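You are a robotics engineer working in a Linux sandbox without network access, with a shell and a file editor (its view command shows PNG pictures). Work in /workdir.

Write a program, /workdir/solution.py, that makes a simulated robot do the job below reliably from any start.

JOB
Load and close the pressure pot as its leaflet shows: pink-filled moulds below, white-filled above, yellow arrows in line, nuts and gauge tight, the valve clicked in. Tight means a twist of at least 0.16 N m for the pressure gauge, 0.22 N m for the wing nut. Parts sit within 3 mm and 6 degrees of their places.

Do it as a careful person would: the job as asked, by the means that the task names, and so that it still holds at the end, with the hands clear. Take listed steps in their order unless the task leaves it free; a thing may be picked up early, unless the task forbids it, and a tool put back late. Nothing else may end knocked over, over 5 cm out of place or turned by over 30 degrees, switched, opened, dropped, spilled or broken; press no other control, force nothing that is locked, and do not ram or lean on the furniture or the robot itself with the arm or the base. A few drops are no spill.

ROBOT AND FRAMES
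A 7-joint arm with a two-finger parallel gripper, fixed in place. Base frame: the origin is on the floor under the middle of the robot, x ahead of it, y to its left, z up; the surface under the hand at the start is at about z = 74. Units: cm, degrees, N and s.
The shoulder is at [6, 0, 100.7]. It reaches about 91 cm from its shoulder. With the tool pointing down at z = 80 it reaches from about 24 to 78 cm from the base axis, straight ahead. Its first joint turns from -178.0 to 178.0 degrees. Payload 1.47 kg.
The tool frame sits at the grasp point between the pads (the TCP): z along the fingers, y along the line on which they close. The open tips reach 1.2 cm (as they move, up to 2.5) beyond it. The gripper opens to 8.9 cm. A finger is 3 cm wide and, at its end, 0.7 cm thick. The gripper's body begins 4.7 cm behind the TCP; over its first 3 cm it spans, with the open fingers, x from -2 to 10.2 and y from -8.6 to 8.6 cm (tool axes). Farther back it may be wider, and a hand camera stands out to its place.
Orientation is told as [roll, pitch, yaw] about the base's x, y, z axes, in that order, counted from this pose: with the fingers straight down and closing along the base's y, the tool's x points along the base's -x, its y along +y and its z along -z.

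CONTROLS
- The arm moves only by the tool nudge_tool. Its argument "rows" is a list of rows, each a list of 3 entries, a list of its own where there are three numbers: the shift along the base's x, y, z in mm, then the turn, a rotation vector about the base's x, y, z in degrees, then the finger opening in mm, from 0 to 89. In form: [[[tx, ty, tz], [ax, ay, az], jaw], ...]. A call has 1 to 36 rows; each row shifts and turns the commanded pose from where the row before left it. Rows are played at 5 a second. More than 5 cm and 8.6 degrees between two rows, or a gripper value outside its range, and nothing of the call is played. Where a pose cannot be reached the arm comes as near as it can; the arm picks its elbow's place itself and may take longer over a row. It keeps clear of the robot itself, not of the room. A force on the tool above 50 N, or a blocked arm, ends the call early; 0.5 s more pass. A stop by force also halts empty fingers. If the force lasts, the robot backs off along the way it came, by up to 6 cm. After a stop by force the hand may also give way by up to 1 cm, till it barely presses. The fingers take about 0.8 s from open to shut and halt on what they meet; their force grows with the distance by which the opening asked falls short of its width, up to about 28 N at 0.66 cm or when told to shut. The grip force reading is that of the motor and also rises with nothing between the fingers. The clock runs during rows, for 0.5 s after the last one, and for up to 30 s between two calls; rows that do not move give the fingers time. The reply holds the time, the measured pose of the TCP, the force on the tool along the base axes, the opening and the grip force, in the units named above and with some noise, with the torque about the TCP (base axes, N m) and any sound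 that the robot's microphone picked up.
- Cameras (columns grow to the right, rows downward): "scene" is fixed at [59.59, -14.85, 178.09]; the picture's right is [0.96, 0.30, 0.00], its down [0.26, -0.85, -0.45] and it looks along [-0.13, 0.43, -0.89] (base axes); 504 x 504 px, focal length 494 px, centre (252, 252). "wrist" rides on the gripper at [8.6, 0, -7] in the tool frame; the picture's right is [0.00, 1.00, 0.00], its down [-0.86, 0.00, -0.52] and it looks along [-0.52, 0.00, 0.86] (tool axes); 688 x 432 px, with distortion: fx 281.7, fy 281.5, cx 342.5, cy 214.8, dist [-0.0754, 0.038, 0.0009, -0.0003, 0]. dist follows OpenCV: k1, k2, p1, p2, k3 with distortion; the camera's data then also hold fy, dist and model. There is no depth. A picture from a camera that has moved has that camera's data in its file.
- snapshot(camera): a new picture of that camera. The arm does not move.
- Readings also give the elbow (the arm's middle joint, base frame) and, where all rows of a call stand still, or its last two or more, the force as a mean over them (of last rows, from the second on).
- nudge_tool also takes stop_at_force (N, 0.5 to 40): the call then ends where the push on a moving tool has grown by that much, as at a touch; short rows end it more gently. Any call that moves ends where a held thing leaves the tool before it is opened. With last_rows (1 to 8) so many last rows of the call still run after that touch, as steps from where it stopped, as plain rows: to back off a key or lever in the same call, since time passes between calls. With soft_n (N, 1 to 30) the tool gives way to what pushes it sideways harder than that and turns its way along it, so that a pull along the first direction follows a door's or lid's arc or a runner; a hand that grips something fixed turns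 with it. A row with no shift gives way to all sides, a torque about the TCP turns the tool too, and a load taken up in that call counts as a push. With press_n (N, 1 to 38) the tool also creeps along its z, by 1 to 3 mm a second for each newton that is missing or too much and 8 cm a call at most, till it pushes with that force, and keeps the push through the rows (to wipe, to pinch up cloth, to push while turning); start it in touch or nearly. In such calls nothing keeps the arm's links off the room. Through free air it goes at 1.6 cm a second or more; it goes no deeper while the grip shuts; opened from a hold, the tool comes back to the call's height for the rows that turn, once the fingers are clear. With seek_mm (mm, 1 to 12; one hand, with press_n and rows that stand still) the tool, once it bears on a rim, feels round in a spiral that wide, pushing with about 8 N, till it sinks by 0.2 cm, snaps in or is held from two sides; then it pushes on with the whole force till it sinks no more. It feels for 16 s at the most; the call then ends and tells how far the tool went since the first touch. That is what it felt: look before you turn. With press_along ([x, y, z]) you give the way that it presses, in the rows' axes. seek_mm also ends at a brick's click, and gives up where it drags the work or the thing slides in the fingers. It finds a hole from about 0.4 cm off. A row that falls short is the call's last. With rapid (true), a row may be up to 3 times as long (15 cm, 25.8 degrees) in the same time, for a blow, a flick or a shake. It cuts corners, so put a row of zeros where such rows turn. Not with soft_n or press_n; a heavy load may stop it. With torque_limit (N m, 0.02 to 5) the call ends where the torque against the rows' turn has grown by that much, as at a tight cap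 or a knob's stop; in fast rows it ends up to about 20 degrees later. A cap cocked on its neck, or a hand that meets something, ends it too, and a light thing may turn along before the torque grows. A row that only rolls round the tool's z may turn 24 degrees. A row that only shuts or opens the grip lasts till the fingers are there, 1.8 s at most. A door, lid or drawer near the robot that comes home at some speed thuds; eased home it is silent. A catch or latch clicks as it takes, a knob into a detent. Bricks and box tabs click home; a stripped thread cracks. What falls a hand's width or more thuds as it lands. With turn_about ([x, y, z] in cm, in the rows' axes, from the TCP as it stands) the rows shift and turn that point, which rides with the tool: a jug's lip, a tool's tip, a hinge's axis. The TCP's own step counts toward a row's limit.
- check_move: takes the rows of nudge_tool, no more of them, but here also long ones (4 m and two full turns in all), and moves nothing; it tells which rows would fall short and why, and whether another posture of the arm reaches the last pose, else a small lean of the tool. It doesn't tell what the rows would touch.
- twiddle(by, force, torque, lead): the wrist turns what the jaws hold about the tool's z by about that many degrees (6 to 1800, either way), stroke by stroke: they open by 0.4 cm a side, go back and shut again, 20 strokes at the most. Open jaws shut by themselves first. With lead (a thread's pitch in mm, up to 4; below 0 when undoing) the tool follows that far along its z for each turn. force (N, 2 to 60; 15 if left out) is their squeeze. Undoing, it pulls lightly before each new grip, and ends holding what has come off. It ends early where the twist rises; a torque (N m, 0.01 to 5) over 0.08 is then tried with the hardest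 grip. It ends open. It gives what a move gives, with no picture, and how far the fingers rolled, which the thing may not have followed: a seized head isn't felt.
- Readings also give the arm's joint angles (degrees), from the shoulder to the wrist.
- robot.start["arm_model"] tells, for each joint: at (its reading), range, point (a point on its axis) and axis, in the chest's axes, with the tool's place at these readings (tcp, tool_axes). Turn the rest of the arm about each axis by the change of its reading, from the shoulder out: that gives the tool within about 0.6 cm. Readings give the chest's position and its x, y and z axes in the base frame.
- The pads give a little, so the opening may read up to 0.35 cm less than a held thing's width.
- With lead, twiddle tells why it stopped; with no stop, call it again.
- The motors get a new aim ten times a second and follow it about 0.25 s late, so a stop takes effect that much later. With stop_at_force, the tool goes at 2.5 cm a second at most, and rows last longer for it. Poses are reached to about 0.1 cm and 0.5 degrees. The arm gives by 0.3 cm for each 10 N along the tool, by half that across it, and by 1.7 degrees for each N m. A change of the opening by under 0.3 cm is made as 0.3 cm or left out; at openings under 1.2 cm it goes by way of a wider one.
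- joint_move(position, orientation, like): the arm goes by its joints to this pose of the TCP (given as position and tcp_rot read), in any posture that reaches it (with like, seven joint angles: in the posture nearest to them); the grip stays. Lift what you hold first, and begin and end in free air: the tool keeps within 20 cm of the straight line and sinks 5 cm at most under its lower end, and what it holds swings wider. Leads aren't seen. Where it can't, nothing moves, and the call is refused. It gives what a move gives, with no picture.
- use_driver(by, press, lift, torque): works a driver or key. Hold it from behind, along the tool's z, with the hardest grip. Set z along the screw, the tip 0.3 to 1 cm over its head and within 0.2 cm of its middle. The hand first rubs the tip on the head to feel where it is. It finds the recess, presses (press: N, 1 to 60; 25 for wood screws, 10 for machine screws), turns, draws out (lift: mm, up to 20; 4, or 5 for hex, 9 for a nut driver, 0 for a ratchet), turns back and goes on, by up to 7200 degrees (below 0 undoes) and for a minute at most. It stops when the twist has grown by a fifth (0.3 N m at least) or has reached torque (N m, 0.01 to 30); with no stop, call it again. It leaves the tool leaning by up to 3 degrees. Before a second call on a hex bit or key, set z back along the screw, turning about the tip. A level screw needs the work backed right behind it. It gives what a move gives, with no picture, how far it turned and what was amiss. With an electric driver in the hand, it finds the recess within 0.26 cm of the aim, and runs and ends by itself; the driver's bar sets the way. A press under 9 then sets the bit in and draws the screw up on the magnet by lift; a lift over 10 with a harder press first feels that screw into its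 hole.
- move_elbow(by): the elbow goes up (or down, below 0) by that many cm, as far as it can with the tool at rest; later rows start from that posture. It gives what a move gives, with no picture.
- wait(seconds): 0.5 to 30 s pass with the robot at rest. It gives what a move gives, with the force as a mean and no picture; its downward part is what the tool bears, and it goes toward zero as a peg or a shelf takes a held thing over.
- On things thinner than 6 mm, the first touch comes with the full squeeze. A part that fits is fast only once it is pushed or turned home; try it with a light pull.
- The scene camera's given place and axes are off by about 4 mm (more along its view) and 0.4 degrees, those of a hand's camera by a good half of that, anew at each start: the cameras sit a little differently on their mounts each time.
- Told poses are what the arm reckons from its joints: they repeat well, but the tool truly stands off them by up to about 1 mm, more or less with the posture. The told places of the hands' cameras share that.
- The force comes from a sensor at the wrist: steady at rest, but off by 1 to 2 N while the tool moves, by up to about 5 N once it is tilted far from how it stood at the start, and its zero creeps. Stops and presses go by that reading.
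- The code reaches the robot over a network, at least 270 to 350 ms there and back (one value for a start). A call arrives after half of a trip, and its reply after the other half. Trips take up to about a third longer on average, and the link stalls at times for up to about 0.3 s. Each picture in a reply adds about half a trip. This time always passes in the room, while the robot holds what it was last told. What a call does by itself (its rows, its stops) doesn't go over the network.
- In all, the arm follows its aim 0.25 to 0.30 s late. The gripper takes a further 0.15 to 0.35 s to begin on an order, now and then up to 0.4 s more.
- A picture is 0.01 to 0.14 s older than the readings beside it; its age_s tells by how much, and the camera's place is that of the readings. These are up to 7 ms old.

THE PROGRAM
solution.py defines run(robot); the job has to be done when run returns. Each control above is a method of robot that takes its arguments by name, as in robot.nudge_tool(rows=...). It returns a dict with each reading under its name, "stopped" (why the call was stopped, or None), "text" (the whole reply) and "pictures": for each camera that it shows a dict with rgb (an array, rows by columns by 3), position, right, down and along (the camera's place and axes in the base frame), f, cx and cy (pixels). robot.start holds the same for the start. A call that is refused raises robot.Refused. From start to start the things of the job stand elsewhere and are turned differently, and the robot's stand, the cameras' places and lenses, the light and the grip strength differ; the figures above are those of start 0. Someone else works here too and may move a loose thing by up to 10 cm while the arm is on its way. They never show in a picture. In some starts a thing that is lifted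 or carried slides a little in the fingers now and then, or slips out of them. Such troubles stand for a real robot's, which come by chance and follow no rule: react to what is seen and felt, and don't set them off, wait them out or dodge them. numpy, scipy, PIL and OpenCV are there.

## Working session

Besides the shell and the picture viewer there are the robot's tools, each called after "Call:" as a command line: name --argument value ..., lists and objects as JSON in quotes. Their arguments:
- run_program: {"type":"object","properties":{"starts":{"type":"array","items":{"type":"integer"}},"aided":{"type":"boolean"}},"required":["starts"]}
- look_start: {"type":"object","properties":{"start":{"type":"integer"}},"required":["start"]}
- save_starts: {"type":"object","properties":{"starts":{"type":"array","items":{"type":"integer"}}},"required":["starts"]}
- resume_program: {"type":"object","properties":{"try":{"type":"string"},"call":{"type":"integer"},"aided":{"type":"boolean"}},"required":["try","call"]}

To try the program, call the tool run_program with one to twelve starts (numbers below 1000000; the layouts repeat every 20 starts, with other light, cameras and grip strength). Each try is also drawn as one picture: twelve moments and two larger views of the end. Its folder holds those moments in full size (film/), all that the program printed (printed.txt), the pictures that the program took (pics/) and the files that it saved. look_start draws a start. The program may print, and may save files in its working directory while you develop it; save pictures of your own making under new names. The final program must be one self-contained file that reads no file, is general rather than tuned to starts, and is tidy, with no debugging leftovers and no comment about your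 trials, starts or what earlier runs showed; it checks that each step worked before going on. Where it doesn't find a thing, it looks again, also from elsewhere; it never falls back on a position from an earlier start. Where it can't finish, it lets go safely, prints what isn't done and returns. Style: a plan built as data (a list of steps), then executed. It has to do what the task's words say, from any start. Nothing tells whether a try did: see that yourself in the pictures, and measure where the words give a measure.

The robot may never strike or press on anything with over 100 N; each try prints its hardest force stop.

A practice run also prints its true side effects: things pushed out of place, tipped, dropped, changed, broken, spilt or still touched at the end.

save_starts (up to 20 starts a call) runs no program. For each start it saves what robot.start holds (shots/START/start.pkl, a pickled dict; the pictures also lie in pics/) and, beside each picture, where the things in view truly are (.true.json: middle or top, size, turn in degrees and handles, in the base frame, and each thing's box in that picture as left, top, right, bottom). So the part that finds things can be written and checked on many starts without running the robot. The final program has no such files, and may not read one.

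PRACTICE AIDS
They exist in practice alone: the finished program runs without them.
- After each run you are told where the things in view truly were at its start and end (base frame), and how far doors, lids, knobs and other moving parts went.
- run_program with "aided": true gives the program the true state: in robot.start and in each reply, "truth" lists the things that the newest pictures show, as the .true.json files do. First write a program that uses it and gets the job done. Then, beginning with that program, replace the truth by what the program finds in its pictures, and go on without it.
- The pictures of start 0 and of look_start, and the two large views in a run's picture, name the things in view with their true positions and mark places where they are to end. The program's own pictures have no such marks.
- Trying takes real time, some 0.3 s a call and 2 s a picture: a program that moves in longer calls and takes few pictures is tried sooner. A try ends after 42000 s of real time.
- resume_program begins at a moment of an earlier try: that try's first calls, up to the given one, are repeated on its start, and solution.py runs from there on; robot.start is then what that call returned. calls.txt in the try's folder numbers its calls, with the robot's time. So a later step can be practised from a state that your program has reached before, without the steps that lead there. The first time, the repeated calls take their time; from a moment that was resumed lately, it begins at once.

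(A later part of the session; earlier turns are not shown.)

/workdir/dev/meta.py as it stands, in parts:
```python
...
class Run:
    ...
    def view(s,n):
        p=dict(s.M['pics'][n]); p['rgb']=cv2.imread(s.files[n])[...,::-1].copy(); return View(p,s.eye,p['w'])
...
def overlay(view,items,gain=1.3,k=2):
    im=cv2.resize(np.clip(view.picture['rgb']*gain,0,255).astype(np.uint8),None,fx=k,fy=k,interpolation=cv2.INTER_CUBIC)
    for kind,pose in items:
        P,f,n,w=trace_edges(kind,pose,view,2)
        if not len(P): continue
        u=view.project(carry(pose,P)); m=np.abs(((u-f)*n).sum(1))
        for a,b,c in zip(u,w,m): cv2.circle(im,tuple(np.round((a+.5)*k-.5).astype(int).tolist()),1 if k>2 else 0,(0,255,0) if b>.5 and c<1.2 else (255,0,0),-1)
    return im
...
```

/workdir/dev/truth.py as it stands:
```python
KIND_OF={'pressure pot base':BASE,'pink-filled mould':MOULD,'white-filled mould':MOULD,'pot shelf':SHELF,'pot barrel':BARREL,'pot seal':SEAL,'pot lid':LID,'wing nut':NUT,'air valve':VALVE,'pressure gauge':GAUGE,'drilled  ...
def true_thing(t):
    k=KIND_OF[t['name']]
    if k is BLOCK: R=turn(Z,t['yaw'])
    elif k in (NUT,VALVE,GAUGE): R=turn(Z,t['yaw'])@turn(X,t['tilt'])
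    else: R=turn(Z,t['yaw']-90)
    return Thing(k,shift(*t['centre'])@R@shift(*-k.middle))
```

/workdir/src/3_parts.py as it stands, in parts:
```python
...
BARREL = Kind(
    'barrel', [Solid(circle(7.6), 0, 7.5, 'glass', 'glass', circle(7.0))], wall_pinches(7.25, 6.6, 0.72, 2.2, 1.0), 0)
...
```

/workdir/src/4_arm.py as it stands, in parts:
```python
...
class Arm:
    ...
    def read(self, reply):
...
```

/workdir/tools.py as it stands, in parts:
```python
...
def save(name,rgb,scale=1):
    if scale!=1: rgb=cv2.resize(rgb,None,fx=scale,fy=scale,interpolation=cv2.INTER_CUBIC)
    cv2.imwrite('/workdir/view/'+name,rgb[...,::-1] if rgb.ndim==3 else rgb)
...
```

```bash
cd /workdir && dev/lg 028_start345 8 8 c | head -70; cat runs/028_start345/printed.txt | head -20; ls runs/028_start345
```

```text
STEP 8 put the barrel on call 157 t320 cpu41 mb250
   c158 325s joint  > (27.03 51.70 90.98) F(-.5 .1 .3) Tz-.03 w8.88  
 = locate (28.42 55.31 77.75) pink0.00 err(.12 -.09 .05 0)
 = next_carry cost3.6 w0.7 final1 tilt 0>0
   c160 328s joint  > (21.15 55.33 84.99) F(-.4 -.2 0) Tz0.00 w8.88  
   c161 330s nudge 1r (0 0 0) 0° j22  > (21.19 55.32 85.01) F(-.4 -.1 .1) Tz0.00 w2.20  
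  fit#45 pick barrel [162] s0.64 n261 d(.03 .06 0) (0 0 -.5) err(.15 -.03 .05 0)
   c163 332s nudge 1r (.1 1.4 -7.1) 0° j22  > (21.22 55.49 84.30) F(-.6 .2 .2) Tz0.01 w2.20  
   c164 334s nudge 8r (-.2 -.3 -22.3) 0° j22 {sf6} > (21.21 55.46 82.02) F(-.2 0 .3) Tz0.01 w2.20  
   c165 336s nudge 1r (0 0 0) 0° j0  > (21.20 55.51 82.03) F(-.4 .2 .1) Tz0.01 w0.64  
   c166 337s wait {'seconds': .5} > (21.21 55.50 82.03) F(-.4 -.2 .2) Tz-.01 w0.64  
   c167 340s nudge 6r (0 0 20.0) 0° j0 {sf15} > (21.18 55.47 83.97) F(-.3 -.2 -2.3) Tz0.00 w0.64  
 > fit_in barrel
  fit#46 sight barrel [168] s0.77 n204 d(-.01 -.03 -.04) (-.1 .3 -.1) err(.11 .03 .04 0)
   c169 343s nudge 7r (0 0 119.4) 0° j0  > (21.14 55.42 96.04) F(-.3 -.3 .1) Tz0.00 w0.00  heard: thud
   c170 344s joint  > (21.16 55.45 95.94) F(-.1 -.2 .2) Tz0.00 w0.00 the held thing left the tool; the commanded pose is now the measured o stopped: the held thing left the tool; the command
!! TROUBLE the held thing left the tool; the commanded pose is now the measured one
 > put_back
!! TROUBLE the barrel slipped out
   c171 346s nudge 4r (0 0 30.0) 0° j0  > (21.11 55.40 98.95) F(-.4 0 0) Tz-.01 w0.00  
 > find_pot
   c172 348s nudge 1r (0 0 0) 0° j89  > (21.12 55.40 98.91) F(-.4 0 -.1) Tz-.01 w8.88  
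   c173 351s joint  > (43.91 40.83 93.79) F(-.2 0 -.1) Tz0.03 w8.88  
   c175 355s joint  > (42.00 42.55 93.76) F(-.3 0 0) Tz-.02 w8.88  
  fit#47 track_pot base [174, 176] s0.95 n256 d(0 0 0) (0 0 .1) err(.09 -.10 0 .31)
   c177 358s joint  > (26.95 51.88 97.75) F(-.3 0 .4) Tz-.02 w8.88  
   c179 361s joint  > (35.14 54.48 96.96) F(-.2 -.1 0) Tz0.01 w8.88  
   c181 366s joint  > (22.95 59.42 96.89) F(-.1 0 0) Tz0.00 w8.88  
  fit#48 search_round barrel [178, 180, 182] s0.07 n896 d(.15 -.22 0) (0 0 5.3) err(2.06 -3.01 -3.85 0)
  fit#49 search_round barrel [178, 180, 182] s0.06 n916 d(-.37 .33 0) (0 0 -1.6) err(4.14 -8.05 -3.85 0)
  fit#50 search_round barrel [178, 180, 182] s0.11 n845 d(-.43 .34 0) (0 0 -.8) err(-.72 1.16 -2.80 0)
  fit#51 search_round barrel [178, 180, 182] s0.08 n891 d(-.13 .05 0) (0 0 -1.3) err(1.98 -3.14 -2.80 0)
  fit#52 search_round barrel [178, 180, 182] s0.13 n849 d(-.03 -.53 0) (0 0 .2) err(-.32 .89 -2.13 0)
  fit#53 search_round barrel [178, 180, 182] s0.09 n888 d(.02 -.39 0) (0 0 .5) err(1.93 -3.17 -2.13 0)
  fit#54 search_round barrel [178, 180, 182] s0.09 n867 d(-.19 .59 0) (0 0 1.2) err(-.08 -2.39 .87 0)
  fit#55 search_round barrel [178, 180, 182] s0.05 n900 d(-.11 .34 0) (0 0 -.1) err(4.00 -6.85 .87 0)
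  fit#56 search_round barrel [178, 180, 182] s0.05 n916 d(-.31 -.12 .21) (1.5 2.8 -1.2) err(5.80 -9.30 -3.63 0)
  fit#57 search_round barrel [178, 180, 182] s0.51 n858 d(.13 -.08 .64) (1.4 -3.7 -1.7) err(.09 .01 -.06 0)
  fit#58 search_round barrel [178, 180, 182] s0.51 n858 d(.17 .05 .56) (-.7 -.9 -1.5) err(.09 .02 -.06 0)
  fit#59 search_round barrel [178, 180, 182] s0.51 n856 d(.20 -.18 .49) (-2.8 -1.4 -2.8) err(.09 .02 -.06 0)
  fit#60 search_round barrel [178, 180, 182] s0.51 n857 d(.06 -.07 .76) (-2.8 -4.3 -.1) err(.09 .02 -.06 0)
  fit#61 search_round barrel [178, 180, 182] s0.51 n857 d(.20 0 .78) (-2.9 -2.7 -2.4) err(.09 .01 -.06 0)
  fit#62 search_round barrel [178, 180, 182] s0.69 n885 d(.42 -.09 .62) (.1 -1.6 -4.9) err(.07 .03 -.08 0)
  fit#63 search_round barrel [178, 180, 182] s0.51 n857 d(.02 -.02 .94) (-2.8 -4.5 -1.2) err(.09 .02 -.06 0)
  fit#64 search_round barrel [178, 180, 182] s0.51 n857 d(.15 .29 .21) (-2.3 -1.1 -5.0) err(.09 .02 -.06 0)
  fit#65 search_round barrel [178, 180, 182] s0.51 n890 d(.20 -.32 2.08) (-8.6 -3.8 -8.1) err(.12 .11 -.22 0)
  fit#66 search_round barrel [178, 180, 182] s0.51 n857 d(.54 -.12 .52) (-1.2 -2.2 -5.6) err(.09 .02 -.06 0)
  fit#67 search_round barrel [178, 180, 182] s0.51 n857 d(-.27 -.07 1.59) (-3.0 -8.2 2.0) err(.09 .02 -.06 0)
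  fit#68 search_round barrel [178, 180, 182] s0.18 n891 d(.08 .07 .40) (-6.2 -4.2 5.4) err(.09 -.17 -1.81 0)
 = search_round True (22.37 64.53 81.62) tilt90 fallen1 true (22.3 64.5 81.6) yaw34 tilt90
 = locate (22.37 64.53 81.62) pink0.00 err(.07 .03 .02 0)
 = next_carry cost10.9 w0.7 final0 tilt 50>40
   c183 375s joint  > (31.09 64.69 95.98) F(-.4 -.3 .3) Tz-.08 w8.88  
   c184 377s nudge 1r (0 0 0) 0° j22  > (30.99 64.70 95.95) F(-.4 -.1 .3) Tz-.09 w2.20  
   c185 380s nudge 2r (0 0 -22.4) 0° j22 {sf12} > (31.03 64.68 93.80) F(-.3 -.2 .5) Tz-.08 w2.20  
  fit#69 pick barrel [186] s0.67 n260 d(.09 -.11 0) (0 0 -.5) err(.16 -.08 .02 0)
   c187 381s nudge 1r (.7 -1.5 -7.4) 0° j22  > (31.11 64.58 93.07) F(-.3 -.1 .5) Tz-.07 w2.20  
   c188 389s nudge 36r (-.1 -.5 -106.7) 1° j22 {sf6} > (31.10 64.57 82.21) F(-.4 -.2 .5) Tz-.08 w2.20  
   c189 391s nudge 1r (0 0 0) 0° j0  > (31.09 64.58 82.22) F(-.3 -.2 .5) Tz-.08 w0.00  
   c190 392s wait {'seconds': .5} > (31.09 64.58 82.22) F(-.3 -.2 .4) Tz-.08 w0.00  
!! TROUBLE the fingers did not get hold of the barrel
 > put_back
   c191 394s nudge 4r (0 0 30.0) 0° j0  > (31.08 64.57 85.26) F(-.3 -.2 .2) Tz-.09 w0.00  
 > find_pot
   c192 396s nudge 5r (0 0 86.4) 0° j0  > (31.02 64.52 93.88) F(-.5 -.3 .2) Tz-.10 w0.00  
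   c193 398s nudge 1r (0 0 0) 0° j89  > (31.04 64.54 93.89) F(-.4 -.3 .1) Tz-.09 w8.88  
   c194 401s joint  > (43.98 40.85 94.02) F(-.3 0 .2) Tz0.02 w8.88  
   c195 402s nudge 1r (0 0 -1.4) 0° j89 {sf12} > (43.95 40.88 93.88) F(-.2 -.1 .1) Tz0.01 w8.88  
   c197 406s joint  > (42.07 42.58 93.90) F(-.3 -.2 0) Tz-.03 w8.88  
  fit#70 track_pot base [196, 198] s0.96 n256 d(-.01 0 0) (0 0 0) err(.08 -.10 0 .26)
Stopped: there is no way to take hold of the barrel. Not done: put the ['8:the held thing left the tool; the commanded pose is now the ', '8:the barrel slipped out', '8:the fingers did not get hold of the barrel', '8:the fingers did not get hold of the barrel', '8:the fingers did not get hold of the barrel', '8:the fingers did not get hold of the barrel', '8:the fingers did not get hold of the barrel', '8:there is no way to take hold of the barrel']
calls.txt
film
film.png
log.txt
meta.pkl
pics
printed.txt
solution.py
```

```bash
cd /workdir && cat > /tmp/a.py <<'E'
exec(open('dev/meta.py').read())
R=Run('028_start345')
p=R.fits[62]['fit'][0]
print(p.round(2), [t for t in R.M['pics'][178]['truth'] if 'barrel' in t['name']], [t for t in R.M['pics'][186]['truth'] if 'barrel' in t['name']])
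ims=[overlay(R.view(n),[(BARREL,p)],1.0,1) for n in (178,180,182,186)]
T.save('a.png',np.vstack([np.hstack(ims[:2]),np.hstack(ims[2:])]))
for n in sorted(R.M['pics']):
    if n>170: print(n,[(t['centre'],t['yaw'],t['tilt']) for t in R.M['pics'][n]['truth'] if 'barrel' in t['name']],end=' ')
E
dev/v < /tmp/a.py; python3 - <<'E'
import glob,re
E
cat /workdir/dev/slips.py
```

```text
[[ 8.200e-01 -3.000e-02  5.700e-01  2.024e+01]
 [ 5.700e-01 -3.000e-02 -8.200e-01  6.762e+01]
 [ 4.000e-02  1.000e+00 -1.000e-02  8.154e+01]
 [ 0.000e+00  0.000e+00  0.000e+00  1.000e+00]] [{'name': 'pot barrel', 'centre': [22.3, 64.5, 81.6], 'size': [15.2, 15.2, 7.5], 'yaw': 34.0, 'tilt': 90, 'foot_top_z': [72.9, 90.3]}] [{'name': 'pot barrel', 'centre': [22.3, 64.5, 81.6], 'size': [15.2, 15.2, 7.5], 'yaw': 34.0, 'tilt': 90, 'foot_top_z': [72.9, 90.3]}]
174 [([22.3, 64.5, 81.6], 34.0, 90)] 176 [([22.3, 64.5, 81.6], 34.0, 90)] 178 [([22.3, 64.5, 81.6], 34.0, 90)] 180 [([22.3, 64.5, 81.6], 34.0, 90)] 182 [([22.3, 64.5, 81.6], 34.0, 90)] 186 [([22.3, 64.5, 81.6], 34.0, 90)] 196 [([20.8, 64.9, 81.5], 40.0, 90)] 198 [([20.8, 64.9, 81.5], 40.0, 90)] 200 [([20.8, 64.9, 81.5], 40.0, 90)] 202 [([20.8, 64.9, 81.5], 40.0, 90)] 204 [([20.8, 64.9, 81.5], 40.0, 90)] 207 [([20.8, 64.9, 81.5], 40.0, 90)] 218 [([19.3, 65.1, 81.5], 47.0, 90)] 220 [([19.3, 65.1, 81.5], 47.0, 90)] 222 [([19.3, 65.1, 81.5], 47.0, 90)] 224 [([19.3, 65.1, 81.5], 47.0, 90)] 226 [([19.3, 65.1, 81.5], 47.0, 90)] 229 [([19.3, 65.1, 81.5], 47.0, 90)] 240 [([19.5, 66.9, 81.5], 41.0, 90)] 242 [([19.5, 66.9, 81.5], 41.0, 90)] 244 [([19.5, 66.9, 81.5], 41.0, 90)] 246 [([19.5, 66.9, 81.5], 41.0, 90)] 248 [([19.5, 66.9, 81.5], 41.0, 90)] 251 [([19.5, 66.9, 81.5], 41.0, 90)] 261 [([17.8, 66.9, 81.5], 47.0, 90)] 263 [([17.8, 66.9, 81.5], 47.0,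 90)] 265 [([17.8, 66.9, 81.5], 47.0, 90)] 267 [([17.8, 66.9, 81.5], 47.0, 90)] 269 [([17.8, 66.9, 81.5], 47.0, 90)] 272 [([17.8, 66.9, 81.5], 47.0, 90)] 282 [([17.8, 68.6, 81.5], 41.0, 90)] 284 [([17.8, 68.6, 81.5], 41.0, 90)] 286 [([17.8, 68.6, 81.5], 41.0, 90)] 288 [([17.8, 68.6, 81.5], 41.0, 90)] 290 [([17.8, 68.6, 81.5], 41.0, 90)] 293 [([17.8, 68.6, 81.5], 41.0, 90)] 295 [([17.8, 68.6, 81.5], 41.0, 90)] 297 [([17.8, 68.6, 81.5], 41.0, 90)] 299 [([17.8, 68.6, 81.5], 41.0, 90)] 301 [([17.8, 68.6, 81.5], 41.0, 90)] 305 [([17.8, 68.6, 81.5], 41.0, 90)] 307 [([17.8, 68.6, 81.5], 41.0, 90)] exec(open('/workdir/dev/meta.py').read())
import os
for d in sorted(sum([glob.glob(f'/workdir/runs/{p}*') for p in RUNS],[])):
    M=pickle.load(open(d+'/meta.pkl','rb')); C=M['calls']; ks=sorted(C); L=open(d+'/log.txt').read().split('\n')
    for i,l in enumerate(L):
        if 'slipped out' not in l: continue
        name=l.split('the ')[1].split(' slipped')[0]; n=int([x for x in L[:i] if x.startswith('   c')][-1].split()[0][1:]); step=[x for x in L[:i] if x.startswith('STEP')][-1].split()[1]
        o=C[n][2]; p=np.array(o['position']); land=None
        before=[m for m in sorted(M['pics']) if m<n][-1]
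        for m in [m for m in sorted(M['pics']) if m>n][:12]:
            c=[t for t in M['pics'][m]['truth'] if KIND_OF.get(t['name']) and KIND_OF[t['name']].name==name and not any(length(np.array(t['centre'])-u['centre'])<.3 for q in M['pics'] if q<n-0 and q>n-60 for u in M['pics'][q]['truth'] if u['name']==t['name'] and name in('wing nut','mould'))]
            if c: land=min(c,key=lambda t:length((np.array(t['centre'])-p)[:2])); break
        print(d.split('/')[-1],step,name,'c%d'%n,C[n][0][:5],p.round(0),'->',land and (land['centre'],'tilt',land['tilt'],'d%.1f'%length((np.array(land['centre'])-p)[:2])))
```

View /workdir/view/a.png

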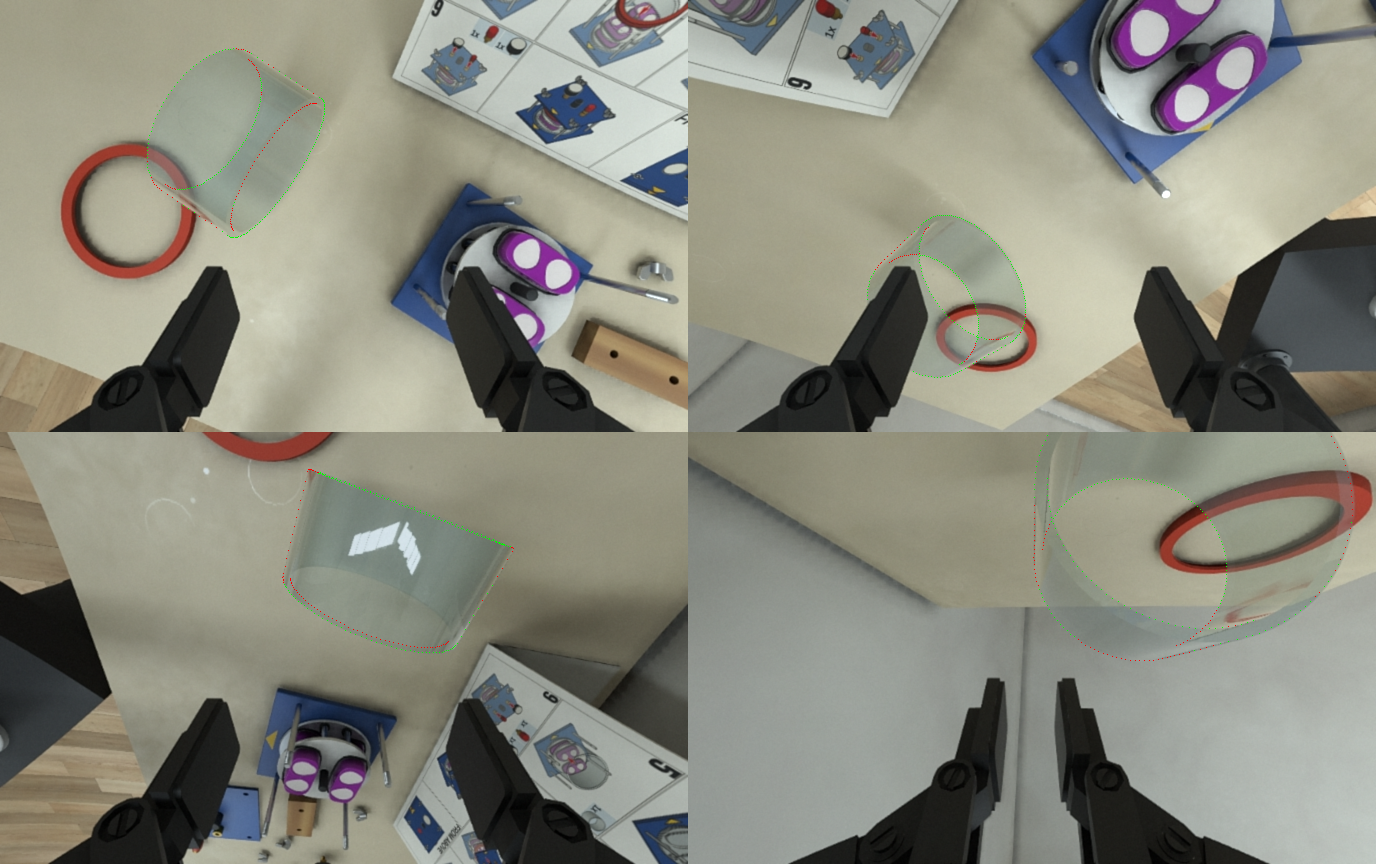

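```bash
cd /workdir && (echo "RUNS=['027','028']"; cat dev/slips.py) | dev/v; for r in runs/027_* runs/028_*; do echo -n "$(basename $r) picks $(grep -c '^ > pick' $r/log.txt) slid $(grep -c SLID $r/log.txt) moved $(grep -c MOVED $r/log.txt); "; done; echo; grep -n "TROUBLE" runs/028_start281/log.txt | head -8; grep -n "TROUBLE" runs/028_start260/log.txt | head
```

```text
027_start176 13 wing nut c369 joint [13. 57. 90.] -> ([12.7, 57.3, 74.8], 'tilt', 90, 'd0.9')
027_start69 13 wing nut c382 joint [13. 60. 96.] -> ([31.5, 50.6, 74.8], 'tilt', 90, 'd20.3')
027_start69 13 wing nut c414 nudge [31. 51. 79.] -> ([56.8, 7.8, 74.8], 'tilt', 90, 'd49.8')
027_start69 15 wing nut c599 joint [55. 17. 90.] -> ([54.6, 15.9, 75.1], 'tilt', 0, 'd0.8')
027_start90 3 mould c111 nudge [41. 43. 81.] -> ([40.8, 43.1, 76.8], 'tilt', 3, 'd0.1')
027_start90 13 wing nut c474 nudge [ 8. 59. 85.] -> ([8.9, 55.8, 74.7], 'tilt', 121, 'd3.1')
028_start259 11 wing nut c327 nudge [ 9. 58. 83.] -> ([6.4, 58.3, 75.1], 'tilt', 0, 'd2.3')
028_start259 13 wing nut c483 nudge [ 9. 58. 78.] -> ([7.9, 58.1, 75.1], 'tilt', 0, 'd0.9')
028_start259 17 wing nut c1343 nudge [ 9. 58. 79.] -> ([10.4, 57.4, 74.8], 'tilt', 90, 'd1.7')
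028_start259 17 wing nut c2187 nudge [ 9. 58. 84.] -> ([14.9, 53.7, 74.8], 'tilt', 90, 'd7.4')
028_start260 11 wing nut c254 nudge [63. 18. 86.] -> ([51.1, 14.0, 74.8], 'tilt', 90, 'd12.7')
028_start260 11 wing nut c282 joint [60. 17. 86.] -> ([79.0, 4.9, 75.1], 'tilt', 0, 'd22.6')
028_start260 11 wing nut c326 nudge [79.  5. 90.] -> ([77.1, 7.2, 74.8], 'tilt', 90, 'd3.3')
028_start260 11 wing nut c373 joint [73. 12. 87.] -> ([74.4, 4.4, 74.8], 'tilt', 90, 'd7.5')
028_start260 11 wing nut c401 joint [61. 18. 86.] -> ([59.0, 19.8, 75.1], 'tilt', 0, 'd3.3')
028_start260 13 wing nut c542 nudge [62. 17. 85.] -> ([61.2, 21.3, 74.8], 'tilt', 90, 'd4.2')
028_start260 13 wing nut c570 nudge [61. 22. 85.] -> ([59.3, 21.5, 74.8], 'tilt', 90, 'd1.8')
028_start260 13 wing nut c711 nudge [61. 18. 82.] -> ([64.1, 16.2, 75.1], 'tilt', 0, 'd3.2')
028_start260 15 wing nut c1376 nudge [61. 18. 84.] -> ([58.9, 16.4, 74.8], 'tilt', 90, 'd2.7')
028_start281 9 seal c214 joint [51. 44. 90.] -> ([50.8, 46.6, 74.5], 'tilt', 0, 'd2.2')
028_start281 11 wing nut c314 nudge [42. 41. 78.] -> ([43.3, 40.6, 74.8], 'tilt', 90, 'd1.0')
028_start281 11 wing nut c411 nudge [42. 41. 84.] -> ([43.9, 42.7, 74.7], 'tilt', 121, 'd2.6')
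028_start281 11 wing nut c438 nudge [45. 43. 86.] -> ([54.0, 42.6, 74.8], 'tilt', 90, 'd9.5')
028_start281 11 wing nut c536 nudge [44. 48. 84.] -> ([37.4, 47.9, 74.8], 'tilt', 90, 'd6.1')
028_start281 11 wing nut c1171 nudge [ 63. -14.  84.] -> ([59.7, -14.2, 74.7], 'tilt', 121, 'd3.6')
028_start323 2 mould c170 nudge [54. 42. 81.] -> ([51.6, 43.0, 77.0], 'tilt', 0, 'd2.2')
028_start323 11 wing nut c1634 nudge [59.  6. 85.] -> ([59.8, 7.4, 75.1], 'tilt', 0, 'd1.5')
028_start323 15 wing nut c1979 nudge [20. 53. 85.] -> ([20.3, 49.0, 74.8], 'tilt', 90, 'd3.6')
028_start345 8 barrel c170 joint [21. 55. 96.] -> ([22.3, 64.5, 81.6], 'tilt', 90, 'd9.1')
027_start111 picks 20 slid 0 moved 0; 027_start132 picks 24 slid 3 moved 0; 027_start154 picks 23 slid 0 moved 1; 027_start176 picks 22 slid 2 moved 0; 027_start197 picks 20 slid 1 moved 0; 027_start48 picks 25 slid 2 moved 0; 027_start69 picks 26 slid 2 moved 2; 027_start90 picks 28 slid 1 moved 1; 028_start238 picks 76 slid 0 moved 0; 028_start259 picks 88 slid 2 moved 1; 028_start260 picks 55 slid 3 moved 0; 028_start281 picks 48 slid 1 moved 0; 028_start302 picks 88 slid 0 moved 0; 028_start323 picks 76 slid 2 moved 1; 028_start345 picks 11 slid 0 moved 0; 028_start366 picks 89 slid 0 moved 1; 
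327:!! TROUBLE the held thing left the tool; the commanded pose is now the measured one
329:!! TROUBLE the seal slipped out
492:!! TROUBLE the wing nut slipped out
650:!! TROUBLE stopped in row 4: the held thing left the tool; the commanded pose is now the measured one
652:!! TROUBLE the wing nut slipped out
706:!! TROUBLE stopped in row 5: the held thing left the tool; the commanded pose is now the measured one
708:!! TROUBLE the wing nut slipped out
885:!! TROUBLE stopped in row 4: the held thing left the tool; the commanded pose is now the measured one
390:!! TROUBLE stopped in row 1: the held thing left the tool; the commanded pose is now the measured one
392:!! TROUBLE the wing nut slipped out
447:!! TROUBLE the held thing left the tool; the commanded pose is now the measured one
449:!! TROUBLE the wing nut slipped out
513:!! TROUBLE stopped in row 7: the held thing left the tool; the commanded pose is now the measured one
515:!! TROUBLE the wing nut slipped out
559:!! TROUBLE the fingers did not get hold of the wing nut
616:!! TROUBLE the held thing left the tool; the commanded pose is now the measured one
618:!! TROUBLE the wing nut slipped out
673:!! TROUBLE the held thing left the tool; the commanded pose is now the measured one
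```

```bash
cd /workdir && grep -h "short" runs/02[78]_*/log.txt | cut -c1-260 | head -20; cat > /tmp/a.py <<'E'
exec(open('dev/meta.py').read())
for d in sorted(glob.glob('runs/02[78]_*')):
    R=Run(d.split('/')[-1]); out=[]; prev=0
    for n,(name,k,o) in R.M['calls'].items():
        j=o['joint angles'][2]
        if abs(j-prev)>8: out.append('c%d %s %.0f>%.0f'%(n,name[:5],prev,j))
        prev=j
    print(d[5:],out[:8])
E
dev/v < /tmp/a.py
```

```text
   c302 653s nudge 4r (0.0 0.0 30.0) 0° j89  > (16.72 69.39 104.07) F(-0.2 0.0 0.1) Tz-0.01 w8.88  out of reach, approached as far as the arm can: row 4 (row 4: the arm is stretched; short by 0.9 cm and 0.0 degrees)
027_start111 ['c27 nudge -1>-10', 'c108 joint 1>10', 'c119 joint 11>1', 'c289 nudge -0>-14', 'c291 nudge -14>25', 'c293 nudge 25>-12', 'c295 nudge -12>25', 'c297 nudge 24>-12']
027_start132 ['c14 joint 2>-24', 'c16 joint -24>-10', 'c18 joint -10>3', 'c20 joint 3>16', 'c22 joint 16>3', 'c24 joint 3>18', 'c26 joint 18>9', 'c27 joint 9>-1']
027_start154 ['c13 joint 2>-8', 'c15 joint -8>1', 'c66 joint 7>-1', 'c326 nudge -0>-10', 'c328 nudge -10>26', 'c330 nudge 26>-8', 'c332 nudge -8>26', 'c334 nudge 25>-9']
027_start176 ['c258 nudge -2>8', 'c309 nudge 3>-23', 'c311 nudge -23>8', 'c313 nudge 8>-24', 'c315 nudge -24>10', 'c317 nudge 9>-24', 'c319 nudge -24>8', 'c321 nudge 8>-25']
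027_start197 ['c26 nudge -1>12', 'c28 nudge 12>-6', 'c257 joint -11>-0', 'c295 nudge 3>-21', 'c297 nudge -21>1', 'c299 nudge 1>-22', 'c301 nudge -22>0', 'c303 nudge 0>-22']
027_start48 ['c408 nudge 4>-28', 'c410 nudge -28>4', 'c412 nudge 4>-29', 'c414 nudge -29>4', 'c416 nudge 4>-28', 'c418 nudge -28>6', 'c420 nudge 6>-29', 'c422 nudge -28>4']
027_start69 ['c322 nudge 4>-20', 'c324 nudge -20>6', 'c326 nudge 6>-19', 'c328 nudge -19>4', 'c330 nudge 4>-21', 'c332 nudge -21>5', 'c334 nudge 5>-20', 'c336 nudge -20>6']
027_start90 ['c16 joint -1>11', 'c18 joint 11>2', 'c20 joint 2>15', 'c22 joint 15>6', 'c24 joint 6>21', 'c26 joint 21>-2', 'c52 joint 10>0', 'c65 joint 4>-4']
028_start238 ['c55 joint -1>9', 'c304 nudge 6>-2', 'c1119 joint -2>7', 'c1354 joint -2>7']
028_start259 ['c27 joint -1>9', 'c33 joint 9>-1', 'c374 nudge -8>19', 'c376 nudge 19>-8', 'c378 nudge -8>20', 'c380 nudge 20>-8', 'c382 nudge -8>20', 'c384 nudge 20>-7']
028_start260 ['c348 joint 11>-3', 'c442 nudge -2>-30', 'c445 joint -30>0', 'c456 nudge -2>-14', 'c458 nudge -14>18', 'c460 nudge 17>-11', 'c462 nudge -11>20', 'c464 nudge 20>-10']
028_start281 ['c27 nudge 2>-10', 'c28 joint -10>2', 'c97 joint 1>13', 'c99 joint 13>2', 'c281 nudge 6>-5', 'c322 joint 5>16', 'c324 joint 16>2', 'c418 joint 3>15']
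028_start302 []
028_start323 ['c16 joint -1>11', 'c18 joint 11>22', 'c20 joint 22>2', 'c22 joint 2>17', 'c24 joint 17>2', 'c75 joint 8>-2', 'c464 joint -1>7', 'c831 nudge 5>-6']
028_start345 ['c117 joint 10>1', 'c179 joint 9>0', 'c304 joint 8>-1']
028_start366 ['c39 joint 3>-9', 'c42 joint -9>2', 'c157 joint 10>-2', 'c317 nudge 1>-7', 'c1091 nudge 1>-8']
```

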